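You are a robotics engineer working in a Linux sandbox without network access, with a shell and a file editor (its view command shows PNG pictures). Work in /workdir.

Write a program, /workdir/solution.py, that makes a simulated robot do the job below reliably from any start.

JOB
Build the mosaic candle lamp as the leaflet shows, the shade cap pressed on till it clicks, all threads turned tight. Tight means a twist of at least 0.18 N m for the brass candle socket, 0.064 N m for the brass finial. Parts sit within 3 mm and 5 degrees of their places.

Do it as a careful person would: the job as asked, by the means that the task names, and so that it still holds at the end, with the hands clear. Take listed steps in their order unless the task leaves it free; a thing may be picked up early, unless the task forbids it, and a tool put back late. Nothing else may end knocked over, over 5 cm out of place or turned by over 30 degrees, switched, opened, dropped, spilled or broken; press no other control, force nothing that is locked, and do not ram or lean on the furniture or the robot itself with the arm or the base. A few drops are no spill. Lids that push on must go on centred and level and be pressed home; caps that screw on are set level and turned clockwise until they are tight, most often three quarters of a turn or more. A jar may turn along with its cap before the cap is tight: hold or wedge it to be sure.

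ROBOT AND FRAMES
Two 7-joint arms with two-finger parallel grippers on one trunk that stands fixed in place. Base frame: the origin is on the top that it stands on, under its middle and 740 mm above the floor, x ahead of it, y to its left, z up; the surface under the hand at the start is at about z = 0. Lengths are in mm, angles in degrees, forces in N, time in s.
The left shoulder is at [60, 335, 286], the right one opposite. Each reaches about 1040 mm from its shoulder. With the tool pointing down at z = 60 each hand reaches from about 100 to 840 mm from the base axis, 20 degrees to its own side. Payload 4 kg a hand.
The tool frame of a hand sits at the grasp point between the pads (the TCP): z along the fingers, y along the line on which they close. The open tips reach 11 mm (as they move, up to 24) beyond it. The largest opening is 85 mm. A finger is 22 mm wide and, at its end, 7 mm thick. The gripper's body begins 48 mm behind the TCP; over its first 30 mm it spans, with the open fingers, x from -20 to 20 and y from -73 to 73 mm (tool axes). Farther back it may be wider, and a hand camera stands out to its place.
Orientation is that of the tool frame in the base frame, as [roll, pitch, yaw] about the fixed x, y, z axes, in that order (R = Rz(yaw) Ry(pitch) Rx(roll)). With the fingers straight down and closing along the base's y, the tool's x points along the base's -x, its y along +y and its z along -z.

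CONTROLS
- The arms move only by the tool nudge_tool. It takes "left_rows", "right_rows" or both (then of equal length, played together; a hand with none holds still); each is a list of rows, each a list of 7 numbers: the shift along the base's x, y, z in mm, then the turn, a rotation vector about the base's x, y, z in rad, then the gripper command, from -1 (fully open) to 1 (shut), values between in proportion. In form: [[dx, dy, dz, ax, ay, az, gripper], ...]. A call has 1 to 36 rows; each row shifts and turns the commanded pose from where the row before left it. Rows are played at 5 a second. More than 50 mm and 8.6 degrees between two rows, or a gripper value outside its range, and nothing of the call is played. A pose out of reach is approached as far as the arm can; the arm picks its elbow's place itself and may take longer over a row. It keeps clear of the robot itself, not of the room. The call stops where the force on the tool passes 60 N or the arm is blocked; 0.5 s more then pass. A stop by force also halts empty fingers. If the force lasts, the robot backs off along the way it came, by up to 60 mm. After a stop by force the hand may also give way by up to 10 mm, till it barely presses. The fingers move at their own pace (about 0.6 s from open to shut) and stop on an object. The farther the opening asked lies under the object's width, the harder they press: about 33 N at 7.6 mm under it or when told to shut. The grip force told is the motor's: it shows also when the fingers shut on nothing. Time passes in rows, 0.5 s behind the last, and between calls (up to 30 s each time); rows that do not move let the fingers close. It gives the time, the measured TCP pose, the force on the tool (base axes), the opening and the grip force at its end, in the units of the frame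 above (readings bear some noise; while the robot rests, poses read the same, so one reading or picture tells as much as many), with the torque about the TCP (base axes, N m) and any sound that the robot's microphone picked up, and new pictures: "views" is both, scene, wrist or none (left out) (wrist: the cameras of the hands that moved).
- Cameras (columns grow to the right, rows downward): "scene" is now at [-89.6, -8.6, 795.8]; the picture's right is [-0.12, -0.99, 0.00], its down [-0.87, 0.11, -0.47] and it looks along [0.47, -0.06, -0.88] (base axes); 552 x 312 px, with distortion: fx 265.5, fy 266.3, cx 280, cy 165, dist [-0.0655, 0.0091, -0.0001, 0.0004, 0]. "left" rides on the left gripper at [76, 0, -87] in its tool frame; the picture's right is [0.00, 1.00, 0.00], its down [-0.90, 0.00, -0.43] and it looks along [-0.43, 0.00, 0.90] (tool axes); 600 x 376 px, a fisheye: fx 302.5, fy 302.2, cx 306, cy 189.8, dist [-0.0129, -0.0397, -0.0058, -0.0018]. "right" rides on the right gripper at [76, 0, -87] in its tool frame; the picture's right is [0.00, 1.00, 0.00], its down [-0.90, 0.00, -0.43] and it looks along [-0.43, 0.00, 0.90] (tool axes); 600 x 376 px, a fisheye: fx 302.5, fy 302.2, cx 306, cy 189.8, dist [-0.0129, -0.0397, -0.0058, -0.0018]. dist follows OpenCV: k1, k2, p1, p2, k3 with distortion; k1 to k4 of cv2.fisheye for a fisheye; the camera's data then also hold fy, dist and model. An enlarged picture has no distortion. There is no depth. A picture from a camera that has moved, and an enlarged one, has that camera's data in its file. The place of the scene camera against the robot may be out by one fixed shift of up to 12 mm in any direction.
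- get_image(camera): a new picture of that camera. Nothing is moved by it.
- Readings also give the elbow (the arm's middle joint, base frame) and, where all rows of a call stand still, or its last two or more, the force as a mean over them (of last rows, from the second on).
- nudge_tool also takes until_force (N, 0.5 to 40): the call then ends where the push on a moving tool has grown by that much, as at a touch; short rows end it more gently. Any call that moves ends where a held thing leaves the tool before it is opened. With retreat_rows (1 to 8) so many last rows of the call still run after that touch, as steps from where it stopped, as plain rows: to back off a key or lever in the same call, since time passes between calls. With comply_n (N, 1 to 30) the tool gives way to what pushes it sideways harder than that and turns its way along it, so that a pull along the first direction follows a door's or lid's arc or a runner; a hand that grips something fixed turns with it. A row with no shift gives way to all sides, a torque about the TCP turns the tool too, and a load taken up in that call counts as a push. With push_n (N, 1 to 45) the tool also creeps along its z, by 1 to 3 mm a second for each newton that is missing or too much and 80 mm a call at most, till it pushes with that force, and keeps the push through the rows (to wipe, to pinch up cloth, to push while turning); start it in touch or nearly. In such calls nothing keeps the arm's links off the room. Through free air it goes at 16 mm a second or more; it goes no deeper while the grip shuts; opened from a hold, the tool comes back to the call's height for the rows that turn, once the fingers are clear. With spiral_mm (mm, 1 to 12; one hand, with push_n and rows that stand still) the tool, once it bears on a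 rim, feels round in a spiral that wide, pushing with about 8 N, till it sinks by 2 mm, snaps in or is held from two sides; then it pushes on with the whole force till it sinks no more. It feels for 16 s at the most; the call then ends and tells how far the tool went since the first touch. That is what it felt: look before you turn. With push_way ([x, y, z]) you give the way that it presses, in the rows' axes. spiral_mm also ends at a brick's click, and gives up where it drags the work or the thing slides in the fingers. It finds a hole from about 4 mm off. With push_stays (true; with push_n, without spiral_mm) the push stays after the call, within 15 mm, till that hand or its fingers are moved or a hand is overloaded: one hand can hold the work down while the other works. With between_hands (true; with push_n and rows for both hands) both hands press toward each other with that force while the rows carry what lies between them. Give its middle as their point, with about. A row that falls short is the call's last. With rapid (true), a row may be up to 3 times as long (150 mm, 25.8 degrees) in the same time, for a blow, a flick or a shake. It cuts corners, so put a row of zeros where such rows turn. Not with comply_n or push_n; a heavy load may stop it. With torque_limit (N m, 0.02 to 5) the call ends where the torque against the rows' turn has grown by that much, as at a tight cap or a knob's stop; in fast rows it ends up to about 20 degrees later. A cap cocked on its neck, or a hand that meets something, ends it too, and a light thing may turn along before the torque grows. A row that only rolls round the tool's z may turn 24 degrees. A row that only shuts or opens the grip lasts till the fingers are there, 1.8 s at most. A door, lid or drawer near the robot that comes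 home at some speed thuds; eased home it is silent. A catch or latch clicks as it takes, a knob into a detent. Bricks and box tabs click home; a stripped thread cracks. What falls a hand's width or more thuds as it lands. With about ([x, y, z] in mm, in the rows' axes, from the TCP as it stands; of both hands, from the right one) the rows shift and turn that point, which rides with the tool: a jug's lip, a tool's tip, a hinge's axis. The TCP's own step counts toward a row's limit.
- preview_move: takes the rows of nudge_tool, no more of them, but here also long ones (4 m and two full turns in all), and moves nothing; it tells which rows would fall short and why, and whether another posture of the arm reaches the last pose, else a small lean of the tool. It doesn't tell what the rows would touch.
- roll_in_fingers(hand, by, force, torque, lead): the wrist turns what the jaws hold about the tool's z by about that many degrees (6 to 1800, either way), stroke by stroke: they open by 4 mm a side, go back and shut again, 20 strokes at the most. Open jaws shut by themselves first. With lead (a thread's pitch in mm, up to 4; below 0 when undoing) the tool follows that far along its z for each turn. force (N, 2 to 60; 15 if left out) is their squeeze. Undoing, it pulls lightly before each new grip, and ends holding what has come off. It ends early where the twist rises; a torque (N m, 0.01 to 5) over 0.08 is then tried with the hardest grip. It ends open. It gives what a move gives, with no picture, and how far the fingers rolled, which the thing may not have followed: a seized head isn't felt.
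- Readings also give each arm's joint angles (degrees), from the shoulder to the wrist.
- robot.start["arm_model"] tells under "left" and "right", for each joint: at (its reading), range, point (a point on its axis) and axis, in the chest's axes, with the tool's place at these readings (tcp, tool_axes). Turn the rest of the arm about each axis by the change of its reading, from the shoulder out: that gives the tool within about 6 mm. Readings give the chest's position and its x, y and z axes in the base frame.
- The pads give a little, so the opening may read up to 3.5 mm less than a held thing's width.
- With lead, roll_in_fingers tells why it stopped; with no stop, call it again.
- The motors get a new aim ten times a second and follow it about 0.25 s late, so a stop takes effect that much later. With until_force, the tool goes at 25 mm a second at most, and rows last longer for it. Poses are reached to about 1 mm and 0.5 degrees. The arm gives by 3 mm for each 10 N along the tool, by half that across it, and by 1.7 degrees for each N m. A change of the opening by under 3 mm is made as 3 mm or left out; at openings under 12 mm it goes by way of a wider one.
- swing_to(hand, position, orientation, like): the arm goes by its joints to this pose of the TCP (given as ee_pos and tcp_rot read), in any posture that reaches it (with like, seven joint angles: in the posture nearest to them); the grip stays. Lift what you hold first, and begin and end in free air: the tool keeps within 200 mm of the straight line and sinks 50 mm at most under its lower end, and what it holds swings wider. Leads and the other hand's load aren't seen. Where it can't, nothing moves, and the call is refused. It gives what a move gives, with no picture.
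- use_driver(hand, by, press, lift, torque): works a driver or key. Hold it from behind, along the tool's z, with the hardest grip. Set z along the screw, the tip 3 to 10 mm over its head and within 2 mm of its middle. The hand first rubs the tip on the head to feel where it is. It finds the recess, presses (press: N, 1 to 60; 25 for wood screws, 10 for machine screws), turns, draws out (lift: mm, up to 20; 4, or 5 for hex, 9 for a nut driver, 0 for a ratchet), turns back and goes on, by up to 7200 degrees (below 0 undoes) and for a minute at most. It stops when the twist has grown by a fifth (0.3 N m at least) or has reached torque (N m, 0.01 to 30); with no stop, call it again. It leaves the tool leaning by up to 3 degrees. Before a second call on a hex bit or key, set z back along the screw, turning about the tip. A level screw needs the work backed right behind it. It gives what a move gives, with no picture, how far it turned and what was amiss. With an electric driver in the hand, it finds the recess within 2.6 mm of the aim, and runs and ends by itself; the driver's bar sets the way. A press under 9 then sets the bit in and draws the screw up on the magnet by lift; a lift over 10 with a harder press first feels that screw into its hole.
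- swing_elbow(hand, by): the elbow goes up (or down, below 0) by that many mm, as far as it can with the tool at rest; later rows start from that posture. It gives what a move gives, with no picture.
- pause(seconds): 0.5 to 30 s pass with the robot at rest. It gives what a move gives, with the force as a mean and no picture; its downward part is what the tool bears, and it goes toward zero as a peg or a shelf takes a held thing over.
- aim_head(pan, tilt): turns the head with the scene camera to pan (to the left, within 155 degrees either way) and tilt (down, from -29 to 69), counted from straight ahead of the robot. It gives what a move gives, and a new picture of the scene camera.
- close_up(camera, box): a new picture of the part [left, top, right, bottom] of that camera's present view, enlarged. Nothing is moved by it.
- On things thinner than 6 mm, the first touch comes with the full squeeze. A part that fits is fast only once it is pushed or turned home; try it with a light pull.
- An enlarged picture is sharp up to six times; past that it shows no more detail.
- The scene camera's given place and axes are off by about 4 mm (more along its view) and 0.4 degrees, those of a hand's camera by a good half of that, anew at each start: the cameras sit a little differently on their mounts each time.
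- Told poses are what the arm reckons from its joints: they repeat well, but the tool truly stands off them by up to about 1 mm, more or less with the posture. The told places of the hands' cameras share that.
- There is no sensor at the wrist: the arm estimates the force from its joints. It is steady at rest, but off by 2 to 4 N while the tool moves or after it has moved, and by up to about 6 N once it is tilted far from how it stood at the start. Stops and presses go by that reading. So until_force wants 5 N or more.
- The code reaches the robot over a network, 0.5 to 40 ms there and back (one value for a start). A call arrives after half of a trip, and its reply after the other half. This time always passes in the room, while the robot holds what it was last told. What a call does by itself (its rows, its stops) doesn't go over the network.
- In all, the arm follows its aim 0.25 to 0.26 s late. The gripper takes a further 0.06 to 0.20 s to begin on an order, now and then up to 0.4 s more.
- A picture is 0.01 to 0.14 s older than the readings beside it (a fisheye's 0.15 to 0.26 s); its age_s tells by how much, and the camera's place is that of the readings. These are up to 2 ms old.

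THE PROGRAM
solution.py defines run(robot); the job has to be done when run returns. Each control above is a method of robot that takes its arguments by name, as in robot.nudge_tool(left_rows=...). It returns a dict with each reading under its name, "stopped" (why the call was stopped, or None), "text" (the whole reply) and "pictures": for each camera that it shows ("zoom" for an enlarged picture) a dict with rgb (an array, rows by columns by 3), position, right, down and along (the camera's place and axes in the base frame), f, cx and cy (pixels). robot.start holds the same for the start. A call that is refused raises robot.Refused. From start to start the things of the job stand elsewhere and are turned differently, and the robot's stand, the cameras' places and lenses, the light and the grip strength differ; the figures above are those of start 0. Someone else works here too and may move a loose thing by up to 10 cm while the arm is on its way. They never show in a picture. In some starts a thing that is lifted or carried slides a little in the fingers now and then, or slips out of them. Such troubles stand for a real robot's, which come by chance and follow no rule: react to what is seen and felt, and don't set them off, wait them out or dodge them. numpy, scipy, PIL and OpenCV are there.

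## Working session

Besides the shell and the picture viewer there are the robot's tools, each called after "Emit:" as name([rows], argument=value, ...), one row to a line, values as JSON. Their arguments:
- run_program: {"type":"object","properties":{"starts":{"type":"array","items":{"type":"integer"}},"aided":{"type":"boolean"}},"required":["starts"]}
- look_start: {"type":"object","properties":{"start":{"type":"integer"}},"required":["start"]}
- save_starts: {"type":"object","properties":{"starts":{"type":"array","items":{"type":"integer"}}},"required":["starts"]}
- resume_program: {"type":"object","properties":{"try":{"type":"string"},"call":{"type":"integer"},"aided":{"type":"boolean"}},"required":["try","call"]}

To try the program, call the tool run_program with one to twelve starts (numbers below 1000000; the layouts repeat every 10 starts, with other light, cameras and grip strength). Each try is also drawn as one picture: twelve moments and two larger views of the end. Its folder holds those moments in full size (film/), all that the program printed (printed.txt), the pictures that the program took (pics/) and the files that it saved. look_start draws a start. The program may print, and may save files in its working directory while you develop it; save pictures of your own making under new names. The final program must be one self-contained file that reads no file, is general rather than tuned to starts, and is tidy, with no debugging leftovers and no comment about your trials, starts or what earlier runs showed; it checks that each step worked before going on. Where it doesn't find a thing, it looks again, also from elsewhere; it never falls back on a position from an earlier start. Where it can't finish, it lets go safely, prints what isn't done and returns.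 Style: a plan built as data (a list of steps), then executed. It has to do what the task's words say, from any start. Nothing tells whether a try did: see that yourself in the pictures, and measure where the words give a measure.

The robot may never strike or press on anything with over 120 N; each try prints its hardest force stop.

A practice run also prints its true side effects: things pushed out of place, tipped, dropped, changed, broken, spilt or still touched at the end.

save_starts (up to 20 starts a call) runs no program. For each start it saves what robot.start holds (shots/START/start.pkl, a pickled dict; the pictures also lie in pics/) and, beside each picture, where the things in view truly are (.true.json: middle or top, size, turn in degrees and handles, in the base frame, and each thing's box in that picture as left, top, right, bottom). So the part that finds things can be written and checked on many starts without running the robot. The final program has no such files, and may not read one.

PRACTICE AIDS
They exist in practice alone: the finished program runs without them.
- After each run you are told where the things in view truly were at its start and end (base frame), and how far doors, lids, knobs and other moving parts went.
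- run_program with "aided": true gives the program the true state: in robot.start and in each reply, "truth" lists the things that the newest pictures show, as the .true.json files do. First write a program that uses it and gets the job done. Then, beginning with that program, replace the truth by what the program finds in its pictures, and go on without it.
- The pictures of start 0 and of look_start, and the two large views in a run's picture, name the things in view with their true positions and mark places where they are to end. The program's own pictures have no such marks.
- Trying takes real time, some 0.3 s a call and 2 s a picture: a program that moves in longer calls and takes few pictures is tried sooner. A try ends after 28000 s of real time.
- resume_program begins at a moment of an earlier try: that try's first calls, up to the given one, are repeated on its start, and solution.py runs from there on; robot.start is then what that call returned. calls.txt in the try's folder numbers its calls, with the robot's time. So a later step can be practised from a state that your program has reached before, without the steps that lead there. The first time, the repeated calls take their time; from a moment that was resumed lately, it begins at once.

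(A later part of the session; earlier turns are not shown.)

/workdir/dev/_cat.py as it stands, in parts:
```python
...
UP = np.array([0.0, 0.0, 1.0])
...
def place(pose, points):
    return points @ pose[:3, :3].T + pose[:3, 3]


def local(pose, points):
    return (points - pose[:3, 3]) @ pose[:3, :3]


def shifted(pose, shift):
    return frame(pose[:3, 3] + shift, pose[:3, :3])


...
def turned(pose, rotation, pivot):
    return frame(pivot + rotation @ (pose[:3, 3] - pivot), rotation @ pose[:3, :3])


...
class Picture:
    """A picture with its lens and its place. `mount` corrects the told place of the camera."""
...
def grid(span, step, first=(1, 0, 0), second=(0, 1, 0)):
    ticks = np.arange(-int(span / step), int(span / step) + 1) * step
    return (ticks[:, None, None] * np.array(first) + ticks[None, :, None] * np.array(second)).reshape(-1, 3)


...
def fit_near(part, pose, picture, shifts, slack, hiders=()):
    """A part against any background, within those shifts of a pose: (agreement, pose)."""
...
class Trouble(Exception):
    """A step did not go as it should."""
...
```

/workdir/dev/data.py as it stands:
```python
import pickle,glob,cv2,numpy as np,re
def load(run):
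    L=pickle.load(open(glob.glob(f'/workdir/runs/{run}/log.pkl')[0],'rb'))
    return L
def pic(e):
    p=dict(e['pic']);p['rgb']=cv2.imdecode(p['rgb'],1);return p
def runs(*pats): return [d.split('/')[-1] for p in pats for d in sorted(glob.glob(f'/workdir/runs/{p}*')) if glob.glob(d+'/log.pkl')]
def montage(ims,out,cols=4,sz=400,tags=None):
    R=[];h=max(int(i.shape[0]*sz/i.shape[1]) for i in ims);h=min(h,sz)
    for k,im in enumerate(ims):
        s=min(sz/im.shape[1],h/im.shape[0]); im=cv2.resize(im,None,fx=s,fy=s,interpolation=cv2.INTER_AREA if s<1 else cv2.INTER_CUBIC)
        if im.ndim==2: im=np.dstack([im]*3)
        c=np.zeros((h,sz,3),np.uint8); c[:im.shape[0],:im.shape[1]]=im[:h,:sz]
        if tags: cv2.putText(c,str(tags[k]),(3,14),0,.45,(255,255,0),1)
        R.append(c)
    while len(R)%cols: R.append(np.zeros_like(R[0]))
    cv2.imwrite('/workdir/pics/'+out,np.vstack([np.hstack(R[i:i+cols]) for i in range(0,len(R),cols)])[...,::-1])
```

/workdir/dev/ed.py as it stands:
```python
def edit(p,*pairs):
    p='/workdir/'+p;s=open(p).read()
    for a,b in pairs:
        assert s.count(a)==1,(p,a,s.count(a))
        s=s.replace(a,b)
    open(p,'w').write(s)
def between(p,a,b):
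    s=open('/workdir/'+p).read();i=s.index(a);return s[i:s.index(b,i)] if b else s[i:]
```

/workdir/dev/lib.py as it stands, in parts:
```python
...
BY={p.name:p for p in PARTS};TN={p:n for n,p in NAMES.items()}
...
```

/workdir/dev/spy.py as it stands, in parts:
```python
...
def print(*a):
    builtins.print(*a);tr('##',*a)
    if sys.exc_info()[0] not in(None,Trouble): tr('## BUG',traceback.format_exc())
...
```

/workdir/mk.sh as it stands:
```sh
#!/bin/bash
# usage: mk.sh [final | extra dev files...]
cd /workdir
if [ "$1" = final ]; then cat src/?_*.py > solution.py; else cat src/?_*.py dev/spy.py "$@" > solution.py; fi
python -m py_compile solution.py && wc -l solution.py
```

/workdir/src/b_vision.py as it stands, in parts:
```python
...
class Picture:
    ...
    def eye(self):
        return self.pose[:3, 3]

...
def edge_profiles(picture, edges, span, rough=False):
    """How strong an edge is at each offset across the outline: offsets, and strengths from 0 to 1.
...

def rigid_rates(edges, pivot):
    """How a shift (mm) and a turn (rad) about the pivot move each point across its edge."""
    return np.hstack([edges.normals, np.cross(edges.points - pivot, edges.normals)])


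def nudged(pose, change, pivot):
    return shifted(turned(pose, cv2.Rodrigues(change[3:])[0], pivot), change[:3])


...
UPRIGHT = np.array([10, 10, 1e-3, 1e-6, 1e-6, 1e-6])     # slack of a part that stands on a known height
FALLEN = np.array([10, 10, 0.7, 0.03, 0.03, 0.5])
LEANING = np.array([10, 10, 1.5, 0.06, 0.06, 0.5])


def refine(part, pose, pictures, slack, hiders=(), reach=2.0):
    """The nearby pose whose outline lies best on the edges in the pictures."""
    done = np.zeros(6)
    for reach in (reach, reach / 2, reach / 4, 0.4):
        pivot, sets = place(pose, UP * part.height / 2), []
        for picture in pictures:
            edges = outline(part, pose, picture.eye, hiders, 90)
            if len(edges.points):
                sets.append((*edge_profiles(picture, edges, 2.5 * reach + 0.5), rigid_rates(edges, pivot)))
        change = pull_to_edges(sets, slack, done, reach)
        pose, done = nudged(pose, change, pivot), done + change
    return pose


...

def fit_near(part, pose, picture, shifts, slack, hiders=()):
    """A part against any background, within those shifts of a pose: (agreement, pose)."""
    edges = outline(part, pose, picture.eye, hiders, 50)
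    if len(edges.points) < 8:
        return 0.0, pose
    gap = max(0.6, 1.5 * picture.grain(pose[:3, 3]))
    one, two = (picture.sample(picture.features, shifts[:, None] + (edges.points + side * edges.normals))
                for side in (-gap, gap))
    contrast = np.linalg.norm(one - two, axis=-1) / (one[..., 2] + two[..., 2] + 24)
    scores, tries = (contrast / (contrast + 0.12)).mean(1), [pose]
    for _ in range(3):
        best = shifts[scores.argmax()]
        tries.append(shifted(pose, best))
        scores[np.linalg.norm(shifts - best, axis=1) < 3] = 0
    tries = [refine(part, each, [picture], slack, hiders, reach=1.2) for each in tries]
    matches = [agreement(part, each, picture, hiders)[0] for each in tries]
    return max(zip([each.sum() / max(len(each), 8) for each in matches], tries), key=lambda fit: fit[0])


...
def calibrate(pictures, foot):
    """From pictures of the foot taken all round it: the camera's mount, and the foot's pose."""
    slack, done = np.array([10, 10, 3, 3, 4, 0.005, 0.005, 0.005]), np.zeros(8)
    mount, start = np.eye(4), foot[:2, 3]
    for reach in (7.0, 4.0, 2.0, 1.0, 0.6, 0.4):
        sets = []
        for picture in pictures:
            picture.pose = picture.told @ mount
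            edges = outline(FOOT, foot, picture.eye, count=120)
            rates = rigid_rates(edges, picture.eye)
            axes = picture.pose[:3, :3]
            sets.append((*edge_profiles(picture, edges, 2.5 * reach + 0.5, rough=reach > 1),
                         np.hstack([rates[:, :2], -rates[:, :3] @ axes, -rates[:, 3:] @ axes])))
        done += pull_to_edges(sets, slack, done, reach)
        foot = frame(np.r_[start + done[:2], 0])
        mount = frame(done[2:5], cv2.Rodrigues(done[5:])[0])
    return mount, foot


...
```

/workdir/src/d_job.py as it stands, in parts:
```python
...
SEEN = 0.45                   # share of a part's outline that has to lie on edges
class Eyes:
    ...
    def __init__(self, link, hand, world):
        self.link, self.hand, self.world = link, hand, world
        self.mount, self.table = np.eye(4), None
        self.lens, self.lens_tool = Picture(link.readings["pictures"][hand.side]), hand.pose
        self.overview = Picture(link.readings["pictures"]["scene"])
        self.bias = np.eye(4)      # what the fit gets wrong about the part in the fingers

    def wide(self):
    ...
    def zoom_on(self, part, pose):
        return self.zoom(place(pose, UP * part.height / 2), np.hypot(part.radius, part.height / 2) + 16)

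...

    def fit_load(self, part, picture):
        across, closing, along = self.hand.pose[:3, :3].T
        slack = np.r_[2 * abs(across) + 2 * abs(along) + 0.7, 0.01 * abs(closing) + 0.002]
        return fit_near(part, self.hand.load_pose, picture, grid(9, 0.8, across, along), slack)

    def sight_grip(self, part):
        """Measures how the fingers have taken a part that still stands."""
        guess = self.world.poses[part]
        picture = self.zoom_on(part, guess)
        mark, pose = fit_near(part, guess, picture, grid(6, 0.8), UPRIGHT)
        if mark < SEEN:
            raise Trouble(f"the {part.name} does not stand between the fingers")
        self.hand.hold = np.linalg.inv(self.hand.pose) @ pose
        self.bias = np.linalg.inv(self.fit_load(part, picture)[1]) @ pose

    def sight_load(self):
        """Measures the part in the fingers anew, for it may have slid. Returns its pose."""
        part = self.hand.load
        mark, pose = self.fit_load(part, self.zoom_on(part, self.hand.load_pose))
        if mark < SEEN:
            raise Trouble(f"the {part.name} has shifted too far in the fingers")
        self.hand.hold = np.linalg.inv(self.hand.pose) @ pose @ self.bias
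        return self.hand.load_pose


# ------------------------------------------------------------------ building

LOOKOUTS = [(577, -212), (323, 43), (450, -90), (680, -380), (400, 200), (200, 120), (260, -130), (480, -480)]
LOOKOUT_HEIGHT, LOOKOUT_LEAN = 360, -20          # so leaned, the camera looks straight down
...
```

```bash
cd /workdir/dev && cat > slide2.py <<'E'
from lib import *
import collections,sys
D=collections.defaultdict(list)
def th(e,p):
    t=e['truth'][TN[p]];return local(e['tool'],np.r_[t['centre'][:2],np.mean(t['foot_top_z'])])
for r in runs(*sys.argv[1:]):
    L=load(r);ref=None
    for i,e in enumerate(L):
        tag=e['tag']
        if tag.startswith('sight_grip'): ref=e;k=0
        elif tag.startswith('sight_load') and ref is not None and e['load']:
            p=BY[e['load']];k+=1
            if k==1: h0=e['hold'];hs=h0;t0=th(ref,p)
            if k>3: continue
            P=Picture(pic(e),e['mount'],e['table']);T=e['tool'];across,closing,along=T[:3,:3].T
            m1,p1=fit_near(p,T@hs,P,UP*np.arange(-10,6,.8)[:,None],np.r_[.2,.2,3,0.01*abs(closing)+0.002])
            slack=np.r_[2*abs(across)+2*abs(along)+.7,0.01*abs(closing)+0.002]
            m2,p2=fit_near(p,T@hs,P,grid(9,.8,across,along),slack)
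            hs=np.linalg.inv(T)@p1
            c=lambda pose:local(T,place(pose,UP*p.height/2))-place(h0,UP*p.height/2)-(th(e,p)-t0)
            D[p.name,min(k,2)].append([m1,m2,*c(p1),*c(p2)])
            if m2-m1>.08 or np.abs(c(p1)).max()>2: print(r,i,p.name,k,'%.2f %.2f'%(m1,m2),c(p1).round(1),c(p2).round(1),(th(e,p)-t0).round(1))
for k in sorted(D):
    a=np.array(D[k]);print(k,len(a),'mark',a[:,0].min().round(2),np.median(a[:,0]).round(2),np.median(a[:,1]).round(2),'slid mean',a[:,2:5].mean(0).round(1),'sd',a[:,2:5].std(0).round(1),'free mean',a[:,5:].mean(0).round(1),'sd',a[:,5:].std(0).round(1))
E
time python slide2.py 025_ 029_ 030_
```

```text
025_start1022 33 blue bead 1 0.70 0.69 [-0.3 -0.8 -2.4] [-1.  -0.8 -1.5] [ 0.3  0.8 -0. ]
025_start1022 87 candle socket 1 0.37 0.74 [0.8 0.8 0.8] [ 1.4  2.1 -0.6] [-0.8 -0.4 -0.3]
025_start1022 88 candle socket 2 0.60 0.76 [0.6 2.1 0.1] [ 1.3  2.7 -0.9] [-0.5 -0.8  0.5]
025_start1022 101 candle 1 0.76 0.85 [0.8 0.7 0.8] [ 1.8  0.9 -0.5] [-0.8 -0.2 -0.1]
025_start1023 29 blue bead 1 0.69 0.79 [-0.5 -0.3 -0.2] [ 0.7 -0.  -1.9] [0.5 0.6 0.3]
025_start1023 61 candle socket 1 0.54 0.70 [0.1 1.  0.6] [ 1.3  1.5 -1. ] [-0.  -0.3  0.2]
025_start1023 140 shade cap 1 0.67 0.76 [ 0.8 -0.9 -1.8] [ 0.6 -1.3 -1.7] [-0.9  0.3  0.4]
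025_start1023 150 finial 1 0.45 0.64 [-0.   0.8 -0.7] [-0.6 -0.5 -1. ] [ 0.  -0.8 -0.7]
025_start1023 151 finial 2 0.42 0.68 [-0.1  0.4 -0.7] [-1.8 -0.9  0.3] [ 0.1 -0.5 -0.5]
025_start1024 48 red bead 1 0.69 0.78 [ 0.1 -0.8  0.6] [ 1.5 -0.6 -1.4] [-0.   0.9 -0.1]
025_start1027 29 blue bead 1 0.42 0.79 [-0.  -0.3 -1. ] [ 0.8  1.4 -2.1] [0.  0.4 0.4]
025_start1027 30 blue bead 2 0.38 0.77 [-0.6  0.2 -1. ] [ 0.3  2.1 -1.5] [0.6 0.1 0.1]
029_start1030 61 baluster 1 0.59 0.69 [0.4 0.3 0. ] [ 2.9 -0.1 -2.5] [-0.3 -0.5  0.5]
029_start1032 62 blue bead 1 0.65 0.74 [-0.   0.1  1.2] [ 1.3  0.2 -0.8] [ 0.1 -0.2 -0.1]
029_start1032 63 blue bead 2 0.66 0.75 [ 0.1 -0.7  0.8] [ 1.5 -0.5 -1.2] [-0.   0.7 -0.1]
029_start1033 30 blue bead 1 0.72 0.73 [ 1.8 -0.1 -2.3] [ 0.9 -0.1 -1.3] [-1.8  0.2 -3.1]
029_start1033 172 finial 1 0.48 0.63 [ 0.7 -0.3  0.8] [ 2.  -1.  -0.3] [-0.7  0.   0.5]
029_start1034 46 dome 1 0.69 0.78 [-0.4 -0.3  0.3] [ 0.4 -0.2 -0.6] [ 0.6  0.4 -0.3]
029_start1034 56 blue bead 1 0.65 0.74 [-0.4 -0.1 -0.3] [ 1.  -0.4 -2.2] [ 0.5 -0.1 -0. ]
029_start1034 76 red bead 1 0.67 0.78 [-0.4 -0.5  0.6] [ 1.  -0.3 -1.4] [0.5 0.6 0.4]
029_start1035 103 shade ring 1 0.68 0.76 [-0.2  0.5  0.8] [ 0.9  0.3 -0.5] [ 0.6 -0.9 -0.4]
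029_start1035 149 shade 1 0.58 0.67 [-0.2 -0.  -0. ] [ 1.4 -0.5 -1.1] [ 0.2 -0.2  0.5]
029_start1038 25 dome 1 0.55 0.74 [-0.2  0.3  0.8] [ 1.3  0.5 -0.6] [ 0.3 -0.1 -0.3]
029_start1038 26 dome 2 0.59 0.75 [0.  0.7 0.7] [ 1.4  0.8 -0.7] [ 0.1 -0.3 -0.3]
029_start1038 94 red bead 1 0.59 0.76 [-0.8 -0.8  1.3] [ 1.8 -0.4 -2.6] [ 0.9  0.8 -0.1]
029_start1038 95 red bead 2 0.58 0.77 [-0.2 -0.4  1.5] [ 2.2 -0.4 -2.1] [ 0.3  0.4 -0.2]
029_start1038 196 shade 1 0.57 0.71 [ 0.1 -0.5 -1. ] [-0.1 -1.4 -0.3] [-0.2 -0.  -0.2]
029_start1039 63 blue bead 2 0.63 0.72 [-0.5 -0.6  0.2] [ 1.  -0.6 -2. ] [0.7 0.5 0. ]
029_start1039 203 finial 1 0.53 0.66 [ 0.5 -0.9  2.1] [ 2.7 -1.2 -0.4] [-0.4  0.8 -0.4]
029_start1039 204 finial 2 0.62 0.68 [ 0.9 -0.8  2.4] [ 2.4 -0.7  0.1] [-0.8  0.6  0. ]
030_start1031 43 blue bead 1 0.61 0.70 [0.4 0.1 0.1] [ 0.8 -0.3 -0.4] [-0.4 -0.4 -0.5]
030_start1031 125 shade 1 0.52 0.63 [ 0.4 -0.7  0.3] [ 1.1 -1.7 -0.1] [-0.4  0.5  0. ]
030_start1036 103 red bead 1 0.63 0.79 [-0.7  0.4  0. ] [-0.6  0.9 -0.2] [ 0.6 -0.  -0.3]
030_start1037 172 finial 1 0.53 0.65 [ 0.7 -0.7  1.1] [ 1.1 -1.7 -0.2] [-0.7  0.6 -0.1]
030_start1037 173 finial 2 0.55 0.72 [ 0.1 -0.3  0.8] [ 0.4 -1.4 -0.4] [-0.2  0.1  0.1]
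030_start1040 109 shade ring 1 0.58 0.77 [0.3 0.5 0.9] [ 1.2  1.2 -0.3] [-0.2  0.2 -0.3]
030_start1040 171 shade 1 0.59 0.71 [ 0.1  0.3 -0.1] [ 1.   1.3 -0.7] [-0.2  0.   0.3]
030_start1040 172 shade 2 0.62 0.72 [0.  0.9 0.2] [ 1.   1.4 -0.6] [-0.2 -0.4  0.4]
030_start1040 180 shade cap 1 0.67 0.75 [ 0.4 -0.1 -0.3] [-0.5 -0.5  0.6] [-0.5 -0.2 -0.2]
030_start1040 191 finial 1 0.48 0.67 [-0.3  0.9  1.6] [-0.1  2.5 -0.1] [ 0.3 -0.7  0. ]
030_start1040 192 finial 2 0.47 0.70 [-0.1  0.2  1.4] [-0.2  1.8  0.1] [ 0.1  0.1 -0. ]
030_start1042 41 dome 1 0.54 0.76 [-0.5  0.8  0.5] [ 0.6  1.2 -0.7] [ 0.6 -0.5  0.3]
030_start1042 42 dome 2 0.62 0.78 [0.5 0.9 0.7] [ 1.4  1.2 -0.3] [-0.3 -0.1 -0.2]
030_start1042 51 blue bead 1 0.51 0.74 [-0.6  0.4  1.8] [0.4 1.4 0.3] [ 0.6 -0.1 -0.6]
030_start1042 52 blue bead 2 0.56 0.71 [-0.2  0.5  1.9] [0.9 1.3 0. ] [ 0.2 -0.2 -0.4]
030_start1042 140 shade 1 0.58 0.67 [ 0.4  0.  -0.6] [ 1.  -0.7 -0.7] [-0.4 -0.3  0.1]
030_start1042 155 shade cap 1 0.54 0.74 [ 0.4  0.6 -0. ] [ 0.2  1.3 -0.1] [-0.5  0.1  0.1]
030_start1043 216 finial 1 0.53 0.64 [ 0.2  0.4 -2.1] [-0.6  1.1 -0.9] [-0.2  0.   0.1]
('baluster', 1) 25 mark 0.59 0.67 0.71 slid mean [ 0.1 -0.1 -0.2] sd [0.6 0.5 0.4] free mean [ 1.4 -0.  -1.3] sd [1.  0.6 0.5]
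('baluster', 2) 26 mark 0.62 0.68 0.7 slid mean [ 0.1  0.1 -0.1] sd [0.5 0.6 0.4] free mean [ 1.1  0.1 -1. ] sd [1.  0.6 0.5]
('blue bead', 1) 24 mark 0.42 0.69 0.74 slid mean [ 0.1  0.  -0.3] sd [0.5 0.4 1. ] free mean [ 0.8  0.1 -1.3] sd [0.6 0.6 0.7]
('blue bead', 2) 24 mark 0.38 0.71 0.73 slid mean [ 0.2  0.1 -0.2] sd [0.5 0.6 0.9] free mean [ 0.8  0.2 -1.1] sd [0.6 0.8 0.5]
('candle', 1) 21 mark 0.76 0.79 0.82 slid mean [0.  0.  0.3] sd [0.5 0.5 0.5] free mean [0.2 0.  0. ] sd [0.7 0.6 0.4]
('candle', 2) 22 mark 0.66 0.7 0.71 slid mean [-0.   0.1  0.2] sd [0.5 0.5 0.4] free mean [-0.2  0.1  0.4] sd [0.9 0.6 0.8]
('candle socket', 1) 22 mark 0.37 0.7 0.71 slid mean [ 0.1 -0.1 -0.2] sd [0.4 0.7 0.4] free mean [ 0.3 -0.1 -0.5] sd [0.7 0.9 0.3]
('candle socket', 2) 22 mark 0.6 0.73 0.75 slid mean [ 0.2 -0.1 -0.7] sd [0.6 0.8 0.4] free mean [ 0.4 -0.  -0.8] sd [0.8 0.9 0.2]
('dome', 1) 27 mark 0.54 0.74 0.77 slid mean [ 0.1 -0.1 -0.2] sd [0.5 0.6 0.6] free mean [ 0.3 -0.1 -0.5] sd [0.4 0.6 0.3]
('dome', 2) 27 mark 0.59 0.76 0.77 slid mean [ 0.2 -0.1 -0.4] sd [0.5 0.6 0.5] free mean [ 0.4 -0.1 -0.6] sd [0.6 0.6 0.3]
('finial', 1) 21 mark 0.45 0.59 0.64 slid mean [ 0.3 -0.2  0.1] sd [0.5 0.6 1. ] free mean [ 1.2 -0.3 -1.3] sd [1.  0.9 0.8]
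('finial', 2) 23 mark 0.42 0.65 0.69 slid mean [ 0.2 -0.2  0.1] sd [0.4 0.7 0.9] free mean [ 0.7 -0.2 -0.8] sd [1.  0.9 0.7]
('red bead', 1) 23 mark 0.59 0.75 0.78 slid mean [ 0.2  0.1 -0.1] sd [0.5 0.5 0.5] free mean [ 1.   0.1 -1.2] sd [0.6 0.5 0.7]
('red bead', 2) 23 mark 0.58 0.74 0.77 slid mean [ 0.4  0.1 -0.1] sd [0.5 0.6 0.6] free mean [ 1.2  0.1 -1.3] sd [0.6 0.6 0.5]
('shade', 1) 20 mark 0.52 0.62 0.67 slid mean [-0.1 -0.2 -0.1] sd [0.4 0.5 0.6] free mean [ 0.6 -0.2 -0.6] sd [0.8 0.8 0.4]
('shade', 2) 20 mark 0.58 0.63 0.67 slid mean [ 0.  -0.1 -0.1] sd [0.4 0.6 0.5] free mean [ 0.8 -0.2 -0.7] sd [0.9 0.8 0.4]
('shade cap', 1) 20 mark 0.54 0.71 0.74 slid mean [ 0.1 -0.2  0.1] sd [0.5 0.5 0.6] free mean [ 0.2 -0.1 -0. ] sd [0.7 0.7 0.5]
('shade cap', 2) 20 mark 0.64 0.7 0.71 slid mean [-0.  0.  0.] sd [0.5 0.6 0.4] free mean [-0.  0. -0.] sd [0.8 0.6 0.3]
('shade ring', 1) 23 mark 0.58 0.78 0.79 slid mean [ 0.   0.1 -0.4] sd [0.4 0.6 0.7] free mean [ 0.3  0.1 -0.7] sd [0.7 0.7 0.4]
('shade ring', 2) 23 mark 0.69 0.74 0.75 slid mean [ 0.1 -0.  -0.5] sd [0.5 0.7 0.4] free mean [ 0.2 -0.  -0.6] sd [0.6 0.8 0.3]
real	1m54.588s
user	1m52.672s
sys	0m0.635s
```

```bash
cd /workdir && cat > dev/tries.py <<'E'
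import re,glob,collections,numpy as np,sys
D=collections.defaultdict(list)
for f in sorted(sum([glob.glob(f'/workdir/runs/{r}_*/trace.txt') for r in sys.argv[1:]],[])):
    k=0;name=None;H=[]
    for l in open(f):
        if 'grip<close_on' in l or '=== STEP' in l:
            if k: 
                D[name].append(k//2)
                if k>2: print(f.split('/')[3],name,k//2,H)
            k=0;H=[]
        m=re.match(r'   > fit_near (.*) mark',l)
        if m: nm=m.group(1)
        m=re.match(r'   > sight_load \[(.*?)\] .* err \[(.*)\]',l)
        if m:
            k+=1;name=nm
            if k%2==0: z=float(m.group(1).split()[2]);H.append((z,round(z-float(m.group(2).split()[2]),1)))
for k in D: print(k,collections.Counter(D[k]))
E
python dev/tries.py 023 024 025 029 030 | cut -c1-200
```

```text
030_start1031 finial 6 [(268.1, 265.8), (269.4, 265.8), (270.1, 265.9), (271.3, 265.9), (271.1, 265.9), (271.1, 265.9)]
030_start1043 baluster 6 [(134.5, 135.8), (134.1, 135.4), (134.2, 135.4), (133.6, 135.4), (133.8, 135.5), (134.1, 135.0)]
030_start1044 finial 6 [(268.9, 265.9), (269.8, 265.9), (270.2, 265.9), (271.7, 265.9), (271.5, 265.9), (274.8, 268.9)]
030_start1045 candle 2 [(151.2, 149.0), (144.7, 145.0)]
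dome Counter({1: 47})
blue bead Counter({1: 44})
baluster Counter({1: 44, 6: 1})
red bead Counter({1: 43})
shade ring Counter({1: 43})
candle socket Counter({1: 42})
candle Counter({1: 30, 2: 1})
shade Counter({1: 30})
shade cap Counter({1: 30})
finial Counter({1: 29, 6: 2})
```

```bash
cd /workdir && n=$(grep -n "would not go on" runs/030_start1043/trace.txt | head -1 | cut -d: -f1); sed -n "$((n-72)),$((n-25))p" runs/030_start1043/trace.txt | grep -v "close_up\|get_image\|line_up" | sed -E 's/ Tz \S+//; s/q \[[^]]*\] el [0-9]+//; s/ +/ /g' | cut -c1-150
```

```text
 > fit_near baluster mark 0.68 [ 456.4 -165.5 147. ] err [-1.6 -2.1 0.1] tilt 0.9/0
 > sight_load [ 455.1 -166.9 145.8] hold [-2.8 0.9 35.2] err [-2.6 -3.2 -1.1] tilt 1.8/0
 #237 370.3 r 8 [458.8, -161.6, 169.2] [180, 0, 38] F [-0.1, -0.7, 1.7] w 31.3 22 approach<sink<lower_onto_lamp<put_on row 8 : the force on the tool c
 #238 371.8 r 6 [458.8, -161.6, 169.2] [180, 0, 38] F [0.2, -0.8, 2.1] w 31.3 21 approach<sink<lower_onto_lamp<put_on row 5 : the force on the tool ch
CHANGE brass baluster [458.0, -163.0, 169.0] -> [460.0, -160.0, 158.0] tilt 1
 > fit_near baluster mark 0.68 [ 458.3 -162.6 135.3] err [-1.5 -2.1 -0. ] tilt 1.5/1
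 > sight_load [ 457. -164.1 134.1] hold [-3. 0.8 35.1] err [-2.6 -3.2 -1.3] tilt 2.4/1
 #241 374.6 r 5 [456.8, -164.6, 181.5] [-180, 0, 38] F [0.4, -2.0, 1.1] w 31.3 22 travel<carry_to_lamp<lower_onto_lamp 
CHANGE brass baluster [460.0, -160.0, 158.0] -> [458.0, -163.0, 169.0] tilt 1
 > fit_near foot mark 0.85 [ 456.7 -164.4 -0. ] err [-1.3 -1.4 -0. ] tilt 0.0/0
 > fit_near baluster mark 0.68 [ 455.8 -165.8 146.8] err [-1.9 -2.2 -0.6] tilt 1.8/1
 > sight_load [ 454.5 -167.2 145.6] hold [-3.6 0.6 35.6] err [-3. -3.3 -1.8] tilt 2.7/1
 #246 379.1 r 8 [460.7, -161.9, 169.3] [180, 0, 38] F [0.6, -0.9, 1.9] w 31.3 22 approach<sink<lower_onto_lamp<put_on row 7 : the force on the tool ch
 #247 380.8 r 6 [460.2, -161.7, 169.3] [-180, 0, 38] F [0.7, -0.8, 1.5] w 31.3 21 approach<sink<lower_onto_lamp<put_on row 6 : the force on the tool c
CHANGE brass baluster [458.0, -163.0, 169.0] -> [462.0, -160.0, 158.0] tilt 1
 > fit_near baluster mark 0.67 [ 459.7 -162.9 135.3] err [-1.9 -2.2 -0. ] tilt 2.2/1
 > sight_load [ 458.4 -164.3 134.2] hold [-3.2 0.8 35.1] err [-3. -3.3 -1.2] tilt 3.1/1
 #250 383.6 r 5 [456.6, -165.0, 180.6] [180, 0, 38] F [1.7, -1.0, 1.6] w 31.3 21 travel<carry_to_lamp<lower_onto_lamp 
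CHANGE brass baluster [462.0, -160.0, 158.0] -> [458.0, -164.0, 169.0] tilt 1
 > fit_near foot mark 0.86 [ 456.6 -164.4 -0. ] err [-1.4 -1.4 -0. ] tilt 0.0/0
 > fit_near baluster mark 0.66 [ 455.6 -166.6 146.9] err [-1.9 -1.7 -0.5] tilt 2.7/1
 > sight_load [ 454.3 -168. 145.8] hold [-3.9 1. 34.9] err [-3. -2.8 -1.6] tilt 3.6/1
 #256 388.9 r 8 [458.0, -161.5, 169.3] [180, 0, 38] F [0.8, -1.4, 2.9] w 31.3 21 approach<sink<lower_onto_lamp<put_on row 7 : the force on the tool ch
 #257 390.4 r 6 [458.1, -161.5, 169.3] [180, 0, 38] F [1.0, -1.4, 2.6] w 31.3 22 approach<sink<lower_onto_lamp<put_on row 5 : the force on the tool ch
CHANGE brass baluster [458.0, -164.0, 169.0] -> [459.0, -160.0, 158.0] tilt 1
 > fit_near baluster mark 0.65 [ 456.6 -163.2 134.7] err [-1.8 -2.1 -0.6] tilt 3.2/1
 > sight_load [ 455.3 -164.6 133.6] hold [-4.3 0.7 35.7] err [-2.9 -3.3 -1.8] tilt 4.1/1
 #260 393.2 r 5 [455.7, -164.7, 181.9] [180, 0, 38] F [0.5, -2.0, 1.7] w 31.3 22 travel<carry_to_lamp<lower_onto_lamp 
CHANGE brass baluster [459.0, -160.0, 158.0] -> [457.0, -163.0, 170.0] tilt 1
 > fit_near foot mark 0.81 [ 457. -164.4 -0. ] err [-1. -1.4 -0. ] tilt 0.0/0
 > fit_near baluster mark 0.62 [ 454.5 -166.9 147.6] err [-1.7 -2.6 -0.8] tilt 3.8/1
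 > sight_load [ 453.2 -168.3 146.5] hold [-4.5 1.2 35.5] err [-2.8 -3.8 -1.9] tilt 4.7/1
```

```bash
cd /workdir/dev && python - <<'E'
from ed import *
edit('src/b_vision.py',
('''def rigid_rates(edges, pivot):
    """How a shift (mm) and a turn (rad) about the pivot move each point across its edge."""
    return np.hstack([edges.normals, np.cross(edges.points - pivot, edges.normals)])


def nudged(pose, change, pivot):
    return shifted(turned(pose, cv2.Rodrigues(change[3:])[0], pivot), change[:3])
''','''def rigid_rates(edges, pivot, axes):
    """How shifts (mm) along those axes, and turns (rad) about them at the pivot, move each point across its edge."""
    return np.hstack([edges.normals @ axes, np.cross(edges.points - pivot, edges.normals) @ axes])


def nudged(pose, change, pivot, axes):
    return shifted(turned(pose, cv2.Rodrigues(axes @ change[3:])[0], pivot), axes @ change[:3])
'''),
('''LEANING = np.array([10, 10, 1.5, 0.06, 0.06, 0.5])
''','''LEANING = np.array([10, 10, 1.5, 0.06, 0.06, 0.5])
HELD = np.array([0.25, 1.5, 3, 0.002, 0.012, 1e-6])      # in the tool's axes
'''),
('def refine(part, pose, pictures, slack, hiders=(), reach=2.0):','def refine(part, pose, pictures, slack, hiders=(), reach=2.0, axes=np.eye(3)):'),
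('rigid_rates(edges, pivot)))','rigid_rates(edges, pivot, axes)))'),
('nudged(pose, change, pivot), done','nudged(pose, change, pivot, axes), done'),
('def fit_near(part, pose, picture, shifts, slack, hiders=()):','def fit_near(part, pose, picture, shifts, slack, hiders=(), axes=np.eye(3)):'),
('slack, hiders, reach=1.2) for','slack, hiders, 1.2, axes) for'),
('''            rates = rigid_rates(edges, picture.eye)
            axes = picture.pose[:3, :3]
            sets.append((*edge_profiles(picture, edges, 2.5 * reach + 0.5, rough=reach > 1),
                         np.hstack([rates[:, :2], -rates[:, :3] @ axes, -rates[:, 3:] @ axes])))
''','''            rates = np.hstack([edges.normals[:, :2], -rigid_rates(edges, picture.eye, picture.pose[:3, :3])])
            sets.append((*edge_profiles(picture, edges, 2.5 * reach + 0.5, rough=reach > 1), rates))
'''))
edit('src/d_job.py',
('''        self.bias = np.eye(4)      # what the fit gets wrong about the part in the fingers
''','''        self.first_hold = np.eye(4)      # how the part in the fingers sat when they took it
'''),
(between('src/d_job.py','    def fit_load(','\n\n# ------------------------------------------------------------------ building'),'''    def sight_grip(self, part):
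        """Measures how the fingers have taken a part that still stands."""
        guess = self.world.poses[part]
        mark, pose = fit_near(part, guess, self.zoom_on(part, guess), grid(6, 0.8), UPRIGHT)
        if mark < SEEN:
            raise Trouble(f"the {part.name} does not stand between the fingers")
        self.first_hold = self.hand.hold = np.linalg.inv(self.hand.pose) @ pose

    def sight_load(self):
        """Measures the part in the fingers anew, for it may have slid. Returns its pose."""
        hand, part = self.hand, self.hand.load
        picture, axes = self.zoom_on(part, hand.load_pose), hand.pose[:3, :3]
        slides = grid(14, 0.8, axes[:, 1] / 5, axes[:, 2])
        mark, pose = fit_near(part, hand.pose @ self.first_hold, picture, slides, HELD, axes=axes)
        if mark < SEEN:
            raise Trouble(f"the {part.name} has shifted too far in the fingers")
        hand.hold = np.linalg.inv(hand.pose) @ pose
        return pose
'''))
E
cat > slide2.py <<'E'
from lib import *
import collections,sys
D=collections.defaultdict(list)
def th(e,p):
    t=e['truth'][TN[p]];return local(e['tool'],np.r_[t['centre'][:2],np.mean(t['foot_top_z'])])
for r in runs(*sys.argv[1:]):
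    L=load(r);ref=None
    for i,e in enumerate(L):
        tag=e['tag']
        if tag.startswith('sight_grip'): ref=e;k=0
        elif tag.startswith('sight_load') and ref is not None and e['load']:
            p=BY[e['load']];k+=1
            if k==1: h0=e['hold'];t0=th(ref,p)
            P=Picture(pic(e),e['mount'],e['table']);T=e['tool'];A=T[:3,:3];row=[]
            c=lambda pose:local(T,place(pose,UP*p.height/2))-place(h0,UP*p.height/2)-(th(e,p)-t0)
            for s in (.12,.25,.5):
                S=HELD.copy();S[0]=s
                m,q=fit_near(p,T@h0,P,grid(14,.8,A[:,1]/5,A[:,2]),S,axes=A);row+=[m,*c(q)]
            if k<3: D[p.name].append(row)
            if row[4]<.55 or np.abs(row[5:8]).max()>2 or k in(5,6,12): print(r,i,p.name,k,np.round(row,2),(th(e,p)-t0).round(1))
np.set_printoptions(linewidth=200,suppress=True)
for k in sorted(D):
    a=np.array(D[k]);print(k[:8],len(a),'minmark',a[:,::4].min(0).round(2),'rms',[np.sqrt((a[:,j+1:j+4]**2).mean(0)).round(1).tolist() for j in (0,4,8)],'max z',np.abs(a[:,3::4]).max(0).round(1))
E
time python slide2.py 025_ 029_ 030_ | cut -c1-190
```

```text
025_start1022 33 blue bead 1 [ 0.69 -0.31 -0.78 -2.48  0.69 -0.37 -0.79 -2.37  0.7  -0.56 -0.8  -2.1 ] [ 0.3  0.8 -0. ]
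025_start1022 87 candle socket 1 [ 0.73  0.87  2.06  0.1   0.73  1.03  2.06 -0.09  0.74  1.22  2.07 -0.3 ] [-0.8 -0.4 -0.3]
025_start1022 88 candle socket 2 [ 0.74  0.61  2.7  -0.19  0.75  0.83  2.7  -0.44  0.75  1.09  2.69 -0.75] [-0.5 -0.8  0.5]
025_start1027 30 blue bead 2 [ 0.76 -0.54  2.15 -0.44  0.76 -0.45  2.11 -0.54  0.77 -0.19  2.14 -0.88] [0.6 0.1 0.1]
029_start1033 30 blue bead 1 [ 0.72  1.8  -0.03 -2.36  0.72  1.77 -0.03 -2.32  0.72  1.69 -0.03 -2.21] [-1.8  0.2 -3.1]
029_start1039 203 finial 1 [ 0.53  0.45 -1.36  2.84  0.56  0.59 -1.31  2.71  0.61  1.27 -1.12  1.51] [-0.4  0.8 -0.4]
029_start1039 204 finial 2 [ 0.61  0.8  -0.94  2.59  0.62  0.93 -0.9   2.4   0.66  1.55 -0.74  1.32] [-0.8  0.6  0. ]
030_start1031 166 finial 5 [ 0.62 -0.32 -1.31 -0.54  0.62 -0.3  -1.32 -0.57  0.62 -0.19 -1.33 -0.7 ] [ 0.3  1.  -0. ]
030_start1031 167 finial 6 [ 0.68 -0.23 -1.32 -0.43  0.68 -0.22 -1.32 -0.45  0.68 -0.17 -1.32 -0.51] [ 0.2  0.8 -0.1]
030_start1031 176 finial 12 [ 0.67 -0.47 -1.53  0.35  0.68 -0.4  -1.53  0.26  0.68 -0.2  -1.54  0.01] [0.5 1.  0.1]
030_start1040 191 finial 1 [ 0.66 -0.26  2.46  0.14  0.66 -0.25  2.48  0.11  0.66 -0.22  2.48  0.07] [ 0.3 -0.7  0. ]
030_start1043 99 baluster 5 [ 0.67 -0.46  0.77  0.43  0.67 -0.43  0.77  0.4   0.67 -0.32  0.77  0.31] [ 0.5 -0.5  1.2]
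030_start1043 100 baluster 6 [ 0.67 -0.9   0.78  0.45  0.67 -0.86  0.78  0.41  0.67 -0.75  0.78  0.31] [ 0.9 -0.4  1.3]
030_start1043 109 baluster 12 [ 0.63 -0.85  0.6   0.62  0.64 -0.71  0.6   0.52  0.67 -0.19  0.61  0.05] [ 0.9 -0.   1.4]
030_start1044 208 finial 5 [ 0.64 -0.11  0.61  0.05  0.64 -0.08  0.61  0.02  0.63 -0.05  0.57 -0.04] [ 0.1 -0.5  0.2]
030_start1044 209 finial 6 [ 0.67  0.29  0.03 -0.23  0.67  0.31  0.02 -0.26  0.67  0.39  0.   -0.38] [-0.3  0.1  0.2]
030_start1044 218 finial 12 [ 0.66  0.67  0.39 -0.02  0.66  0.67  0.39 -0.01  0.66  0.7   0.42 -0.06] [-0.7 -0.  -0.1]
baluster 50 minmark [0.59 0.59 0.6 ] rms [[0.6, 0.6, 0.5], [0.6, 0.6, 0.5], [0.8, 0.6, 0.5]] max z [1.4 1.4 1.4]
blue bea 48 minmark [0.61 0.62 0.64] rms [[0.5, 0.7, 0.9], [0.5, 0.7, 0.9], [0.6, 0.7, 0.9]] max z [2.5 2.4 2.2]
candle 42 minmark [0.65 0.65 0.65] rms [[0.5, 0.6, 0.6], [0.5, 0.6, 0.6], [0.6, 0.6, 0.5]] max z [1.6 1.4 1.1]
candle s 44 minmark [0.65 0.66 0.66] rms [[0.5, 0.9, 0.7], [0.6, 0.9, 0.6], [0.7, 0.9, 0.7]] max z [1.5 1.4 1.2]
dome 54 minmark [0.56 0.56 0.65] rms [[0.5, 0.6, 0.6], [0.5, 0.6, 0.6], [0.6, 0.6, 0.6]] max z [2.  1.7 1.4]
finial 42 minmark [0.53 0.56 0.59] rms [[0.5, 1.0, 1.0], [0.5, 1.0, 1.0], [0.7, 0.9, 0.8]] max z [2.8 2.7 1.8]
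red bead 46 minmark [0.62 0.62 0.63] rms [[0.6, 0.5, 0.7], [0.6, 0.5, 0.6], [0.7, 0.5, 0.7]] max z [2.1 1.9 1.3]
shade 40 minmark [0.57 0.57 0.57] rms [[0.5, 0.9, 0.5], [0.5, 0.9, 0.5], [0.7, 0.9, 0.5]] max z [1.4 1.3 1.2]
shade ca 40 minmark [0.59 0.63 0.66] rms [[0.5, 0.7, 0.6], [0.5, 0.7, 0.5], [0.6, 0.7, 0.4]] max z [1.8 1.8 1.7]
shade ri 46 minmark [0.65 0.68 0.69] rms [[0.4, 0.7, 0.8], [0.4, 0.7, 0.7], [0.6, 0.7, 0.7]] max z [1.6 1.3 1.4]
real	3m18.395s
user	3m18.233s
sys	0m1.877s
```

```bash
cd /workdir/dev && sed -i 's/HELD = np.array(\[0.25,/HELD = np.array([0.45,/' ../src/b_vision.py && grep -n "HELD\|bias" ../src/* spy.py | cut -c1-140; cd .. && awk 'length>120{print FILENAME": "FNR}' src/*; ./mk.sh dev/drop.py; python - <<'E'
import re,glob
# longest sequences of troubles and other oddities in run 030
for f in sorted(glob.glob('/workdir/runs/030_*/trace.txt')):
    s=open(f).read()
    print(f.split('/')[3],'BUG' in s,'refused',s.count('REFUSED'),'thud',s.count('thud'),'swing',len(re.findall(r'rise_over',s)),'rearr',s.count('let_go<set_down'),'pics',len(re.findall(r' pic\d+ ',s)),s.strip().split('\n')[-1][-40:])
E
```

```text
../src/b_vision.py:220:HELD = np.array([0.45, 1.5, 3, 0.002, 0.012, 1e-6])      # in the tool's axes
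../src/d_job.py:143:        mark, pose = fit_near(part, hand.pose @ self.first_hold, picture, slides, HELD, axes=axes)
1736 solution.py
030_start1030 False refused 0 thud 1 swing 7 rearr 1 pics 217 wing_elbow': [1, 3.9]} cpu 212.568220432
030_start1031 False refused 0 thud 1 swing 2 rearr 1 pics 197 _fingers': [8, 772.7]} cpu 170.357569022
030_start1036 False refused 0 thud 0 swing 5 rearr 0 pics 211 _fingers': [8, 804.8]} cpu 192.574995888
030_start1037 False refused 0 thud 2 swing 2 rearr 2 pics 187 n_fingers': [8, 828.0]} cpu 97.751943049
030_start1040 False refused 0 thud 1 swing 4 rearr 2 pics 206 wing_elbow': [1, 2.1]} cpu 163.559982149
030_start1041 False refused 0 thud 3 swing 4 rearr 2 pics 233 _fingers': [8, 762.6]} cpu 234.149858529
030_start1042 False refused 0 thud 2 swing 2 rearr 0 pics 181 n_fingers': [8, 882.3]} cpu 142.11614877
030_start1043 False refused 0 thud 1 swing 2 rearr 2 pics 231 _fingers': [8, 770.7]} cpu 218.862354057
030_start1044 False refused 0 thud 2 swing 2 rearr 3 pics 239 wing_elbow': [1, 2.0]} cpu 214.098435729
030_start1045 False refused 0 thud 0 swing 2 rearr 0 pics 192 _fingers': [8, 895.3]} cpu 176.881267068
```

```bash
cd /workdir && grep -h -o -i "crack\|snap\|click\|thud" runs/030_*/trace.txt | sort | uniq -c; for s in 1030 1037 1044; do grep -h "ROLLED\|=== TRUE brass candle socket\|=== TRUE brass finial\|> inspect candle socket\|> inspect finial" runs/030_start$s/trace.txt | sed -E 's/^.* Tz (\S+) w (\S+) .*ROLLED/Tz \1 w \2 ROLLED/' | cut -c1-170; echo; done; grep -h ROLLED runs/030_*/trace.txt | sed -E 's/^.*ROLLED [^:]*: //; s/[0-9.]+/N/g' | sort | uniq -c
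```

```text
     10 click
     10 snap
     13 thud
Tz 0.06 w 47.5 ROLLED 360.0 in 3: None
   > inspect candle socket 6.8
=== TRUE brass candle socket [443.0, -140.0, 147.0] [132.0, 161.0] tilt 0 yaw -92.0 foot [443.0, -140.0, 68.0] 146.0
   > inspect candle socket 6.8
Tz -0.05 w 47.5 ROLLED 1010.0 in 6: None
   > inspect candle socket 3.4
Tz 0.13 w 49.0 ROLLED 791.0 in 6: the twist at the wrist rose to the torque asked for
Tz -0.14 w 48.2 ROLLED 2.0 in 2: the twist at the wrist rose to the torque asked for
   > inspect candle socket 0.4
=== TRUE brass candle socket [442.0, -140.0, 140.0] [126.0, 155.0] tilt 0 yaw -114.0 foot [442.0, -140.0, 68.0] 144.0
Tz 0.09 w 36.0 ROLLED 360.0 in 3: None
   > inspect finial 5.8
=== TRUE brass finial [443.0, -139.0, 285.0] [265.0, 304.0] tilt 0 yaw -84.0 foot [442.0, -140.0, 68.0] 144.0
   > inspect finial 5.7
Tz -0.14 w 36.0 ROLLED 950.0 in 6: None
   > inspect finial 3.2
Tz -0.08 w 36.4 ROLLED 860.0 in 7: the twist at the wrist rose to the torque asked for
Tz -0.06 w 37.1 ROLLED 2.0 in 2: the twist at the wrist rose to the torque asked for
   > inspect finial 0.6
=== TRUE brass finial [443.0, -140.0, 280.0] [260.0, 299.0] tilt 0 yaw -98.0 foot [442.0, -140.0, 68.0] 144.0
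   > inspect finial 0.8

Tz 0.02 w 48.3 ROLLED 360.0 in 3: None
   > inspect candle socket 6.4
=== TRUE brass candle socket [460.0, -222.0, 147.0] [132.0, 161.0] tilt 0 yaw -88.0 foot [460.0, -222.0, 68.0] 162.0
   > inspect candle socket 6.4
Tz 0.07 w 48.3 ROLLED 1020.0 in 6: None
   > inspect candle socket 3.0
Tz 0.01 w 48.3 ROLLED 776.0 in 6: the twist at the wrist rose to the torque asked for
Tz -0.02 w 48.3 ROLLED 2.0 in 2: the twist at the wrist rose to the torque asked for
   > inspect candle socket 0.1
=== TRUE brass candle socket [461.0, -222.0, 140.0] [126.0, 155.0] tilt 0 yaw -101.0 foot [461.0, -222.0, 68.0] 162.0
Tz -0.11 w 36.0 ROLLED 360.0 in 3: None
   > inspect finial 6.2
=== TRUE brass finial [461.0, -221.0, 286.0] [266.0, 305.0] tilt 0 yaw 9.0 foot [461.0, -222.0, 68.0] 162.0
   > inspect finial 6.0
Tz 0.13 w 36.0 ROLLED 950.0 in 6: None
   > inspect finial 3.5
Tz -0.16 w 36.0 ROLLED 861.0 in 7: the twist at the wrist rose to the torque asked for
Tz -0.29 w 36.0 ROLLED 2.0 in 2: the twist at the wrist rose to the torque asked for
   > inspect finial 1.2
=== TRUE brass finial [460.0, -221.0, 281.0] [261.0, 300.0] tilt 0 yaw -13.0 foot [460.0, -222.0, 68.0] 162.0
   > inspect finial 1.1

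Tz 0.09 w 47.7 ROLLED 360.0 in 3: None
   > inspect candle socket 6.8
=== TRUE brass candle socket [478.0, -119.0, 147.0] [132.0, 161.0] tilt 0 yaw -93.0 foot [478.0, -119.0, 68.0] 144.0
   > inspect candle socket 6.9
Tz -0.03 w 47.7 ROLLED 1010.0 in 6: None
   > inspect candle socket 3.2
Tz 0.1 w 48.6 ROLLED 791.0 in 6: the twist at the wrist rose to the torque asked for
Tz 0.02 w 48.3 ROLLED 0.0 in 2: the twist at the wrist rose to the torque asked for
   > inspect candle socket 0.6
=== TRUE brass candle socket [477.0, -119.0, 140.0] [126.0, 155.0] tilt 0 yaw -110.0 foot [477.0, -119.0, 68.0] 143.0
Tz 0.09 w 35.8 ROLLED 360.0 in 3: None
   > inspect finial 5.7
=== TRUE brass finial [478.0, -118.0, 285.0] [265.0, 304.0] tilt 0 yaw 24.0 foot [477.0, -119.0, 68.0] 143.0
   > inspect finial 6.1
Tz 0.01 w 35.8 ROLLED 1000.0 in 6: None
   > inspect finial 2.9
Tz 0.02 w 36.5 ROLLED 809.0 in 7: the twist at the wrist rose to the torque asked for
Tz -0.05 w 37.1 ROLLED 1.0 in 2: the twist at the wrist rose to the torque asked for
   > inspect finial 0.8
=== TRUE brass finial [477.0, -118.0, 280.0] [260.0, 299.0] tilt 0 yaw 10.0 foot [477.0, -119.0, 68.0] 143.0
   > inspect finial 0.7

     40 None
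     40 the twist at the wrist rose to the torque asked for
```

```bash
cd /workdir && grep -h "=== TRUE mosaic\|=== TRUE brass shade cap\|snap\|> inspect shade" runs/030_start1037/trace.txt | sed -E 's/q \[[^]]*\] el [0-9]+//' | cut -c1-250; echo; for f in runs/0{23,24,25,29,30}_*/trace.txt; do grep -h "=== TRUE brass shade cap" $f | tail -1 | sed -E 's/.*\] (\[[0-9., ]*\]) tilt ([0-9]+).*/\1 \2/'; done | sort | uniq -c; grep -c "CHANGE brass shade cap" runs/030_start1037/trace.txt; grep "CHANGE brass shade cap" runs/030_start1037/trace.txt | tail -5
```

```text
   > inspect shade ring -0.3
   > inspect shade 0.4
=== TRUE mosaic lamp shade [461.0, -221.0, 185.0] [126.0, 244.0] tilt 0 yaw 52.0 foot [461.0, -222.0, 68.0] 162.0
   > inspect shade cap 1.4
=== TRUE brass shade cap [461.0, -221.0, 252.0] [234.0, 270.0] tilt 0 yaw -52.0 foot [461.0, -222.0, 68.0] 162.0
  #497 815.3 r 18 [461.0, -221.6, 284.2] [180, -1, 31] F [-4.4, -3.0, 23.4] Tz 0.13 w 14.3 1  press_home<carry  snap 
   > inspect shade cap 1.2
=== TRUE brass shade cap [461.0, -221.0, 252.0] [234.0, 270.0] tilt 0 yaw -52.0 foot [461.0, -222.0, 68.0] 162.0
   > inspect shade cap 1.4

     29 [233.0, 269.0] 0
      1 [234.0, 270.0] 0
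4
CHANGE brass shade cap [726.0, -330.0, 18.0] -> [600.0, -283.0, 18.0] tilt 0
CHANGE brass shade cap [600.0, -283.0, 18.0] -> [459.0, -221.0, 271.0] tilt 0
CHANGE brass shade cap [459.0, -221.0, 271.0] -> [461.0, -221.0, 254.0] tilt 0
CHANGE brass shade cap [461.0, -221.0, 254.0] -> [461.0, -221.0, 252.0] tilt 0
```

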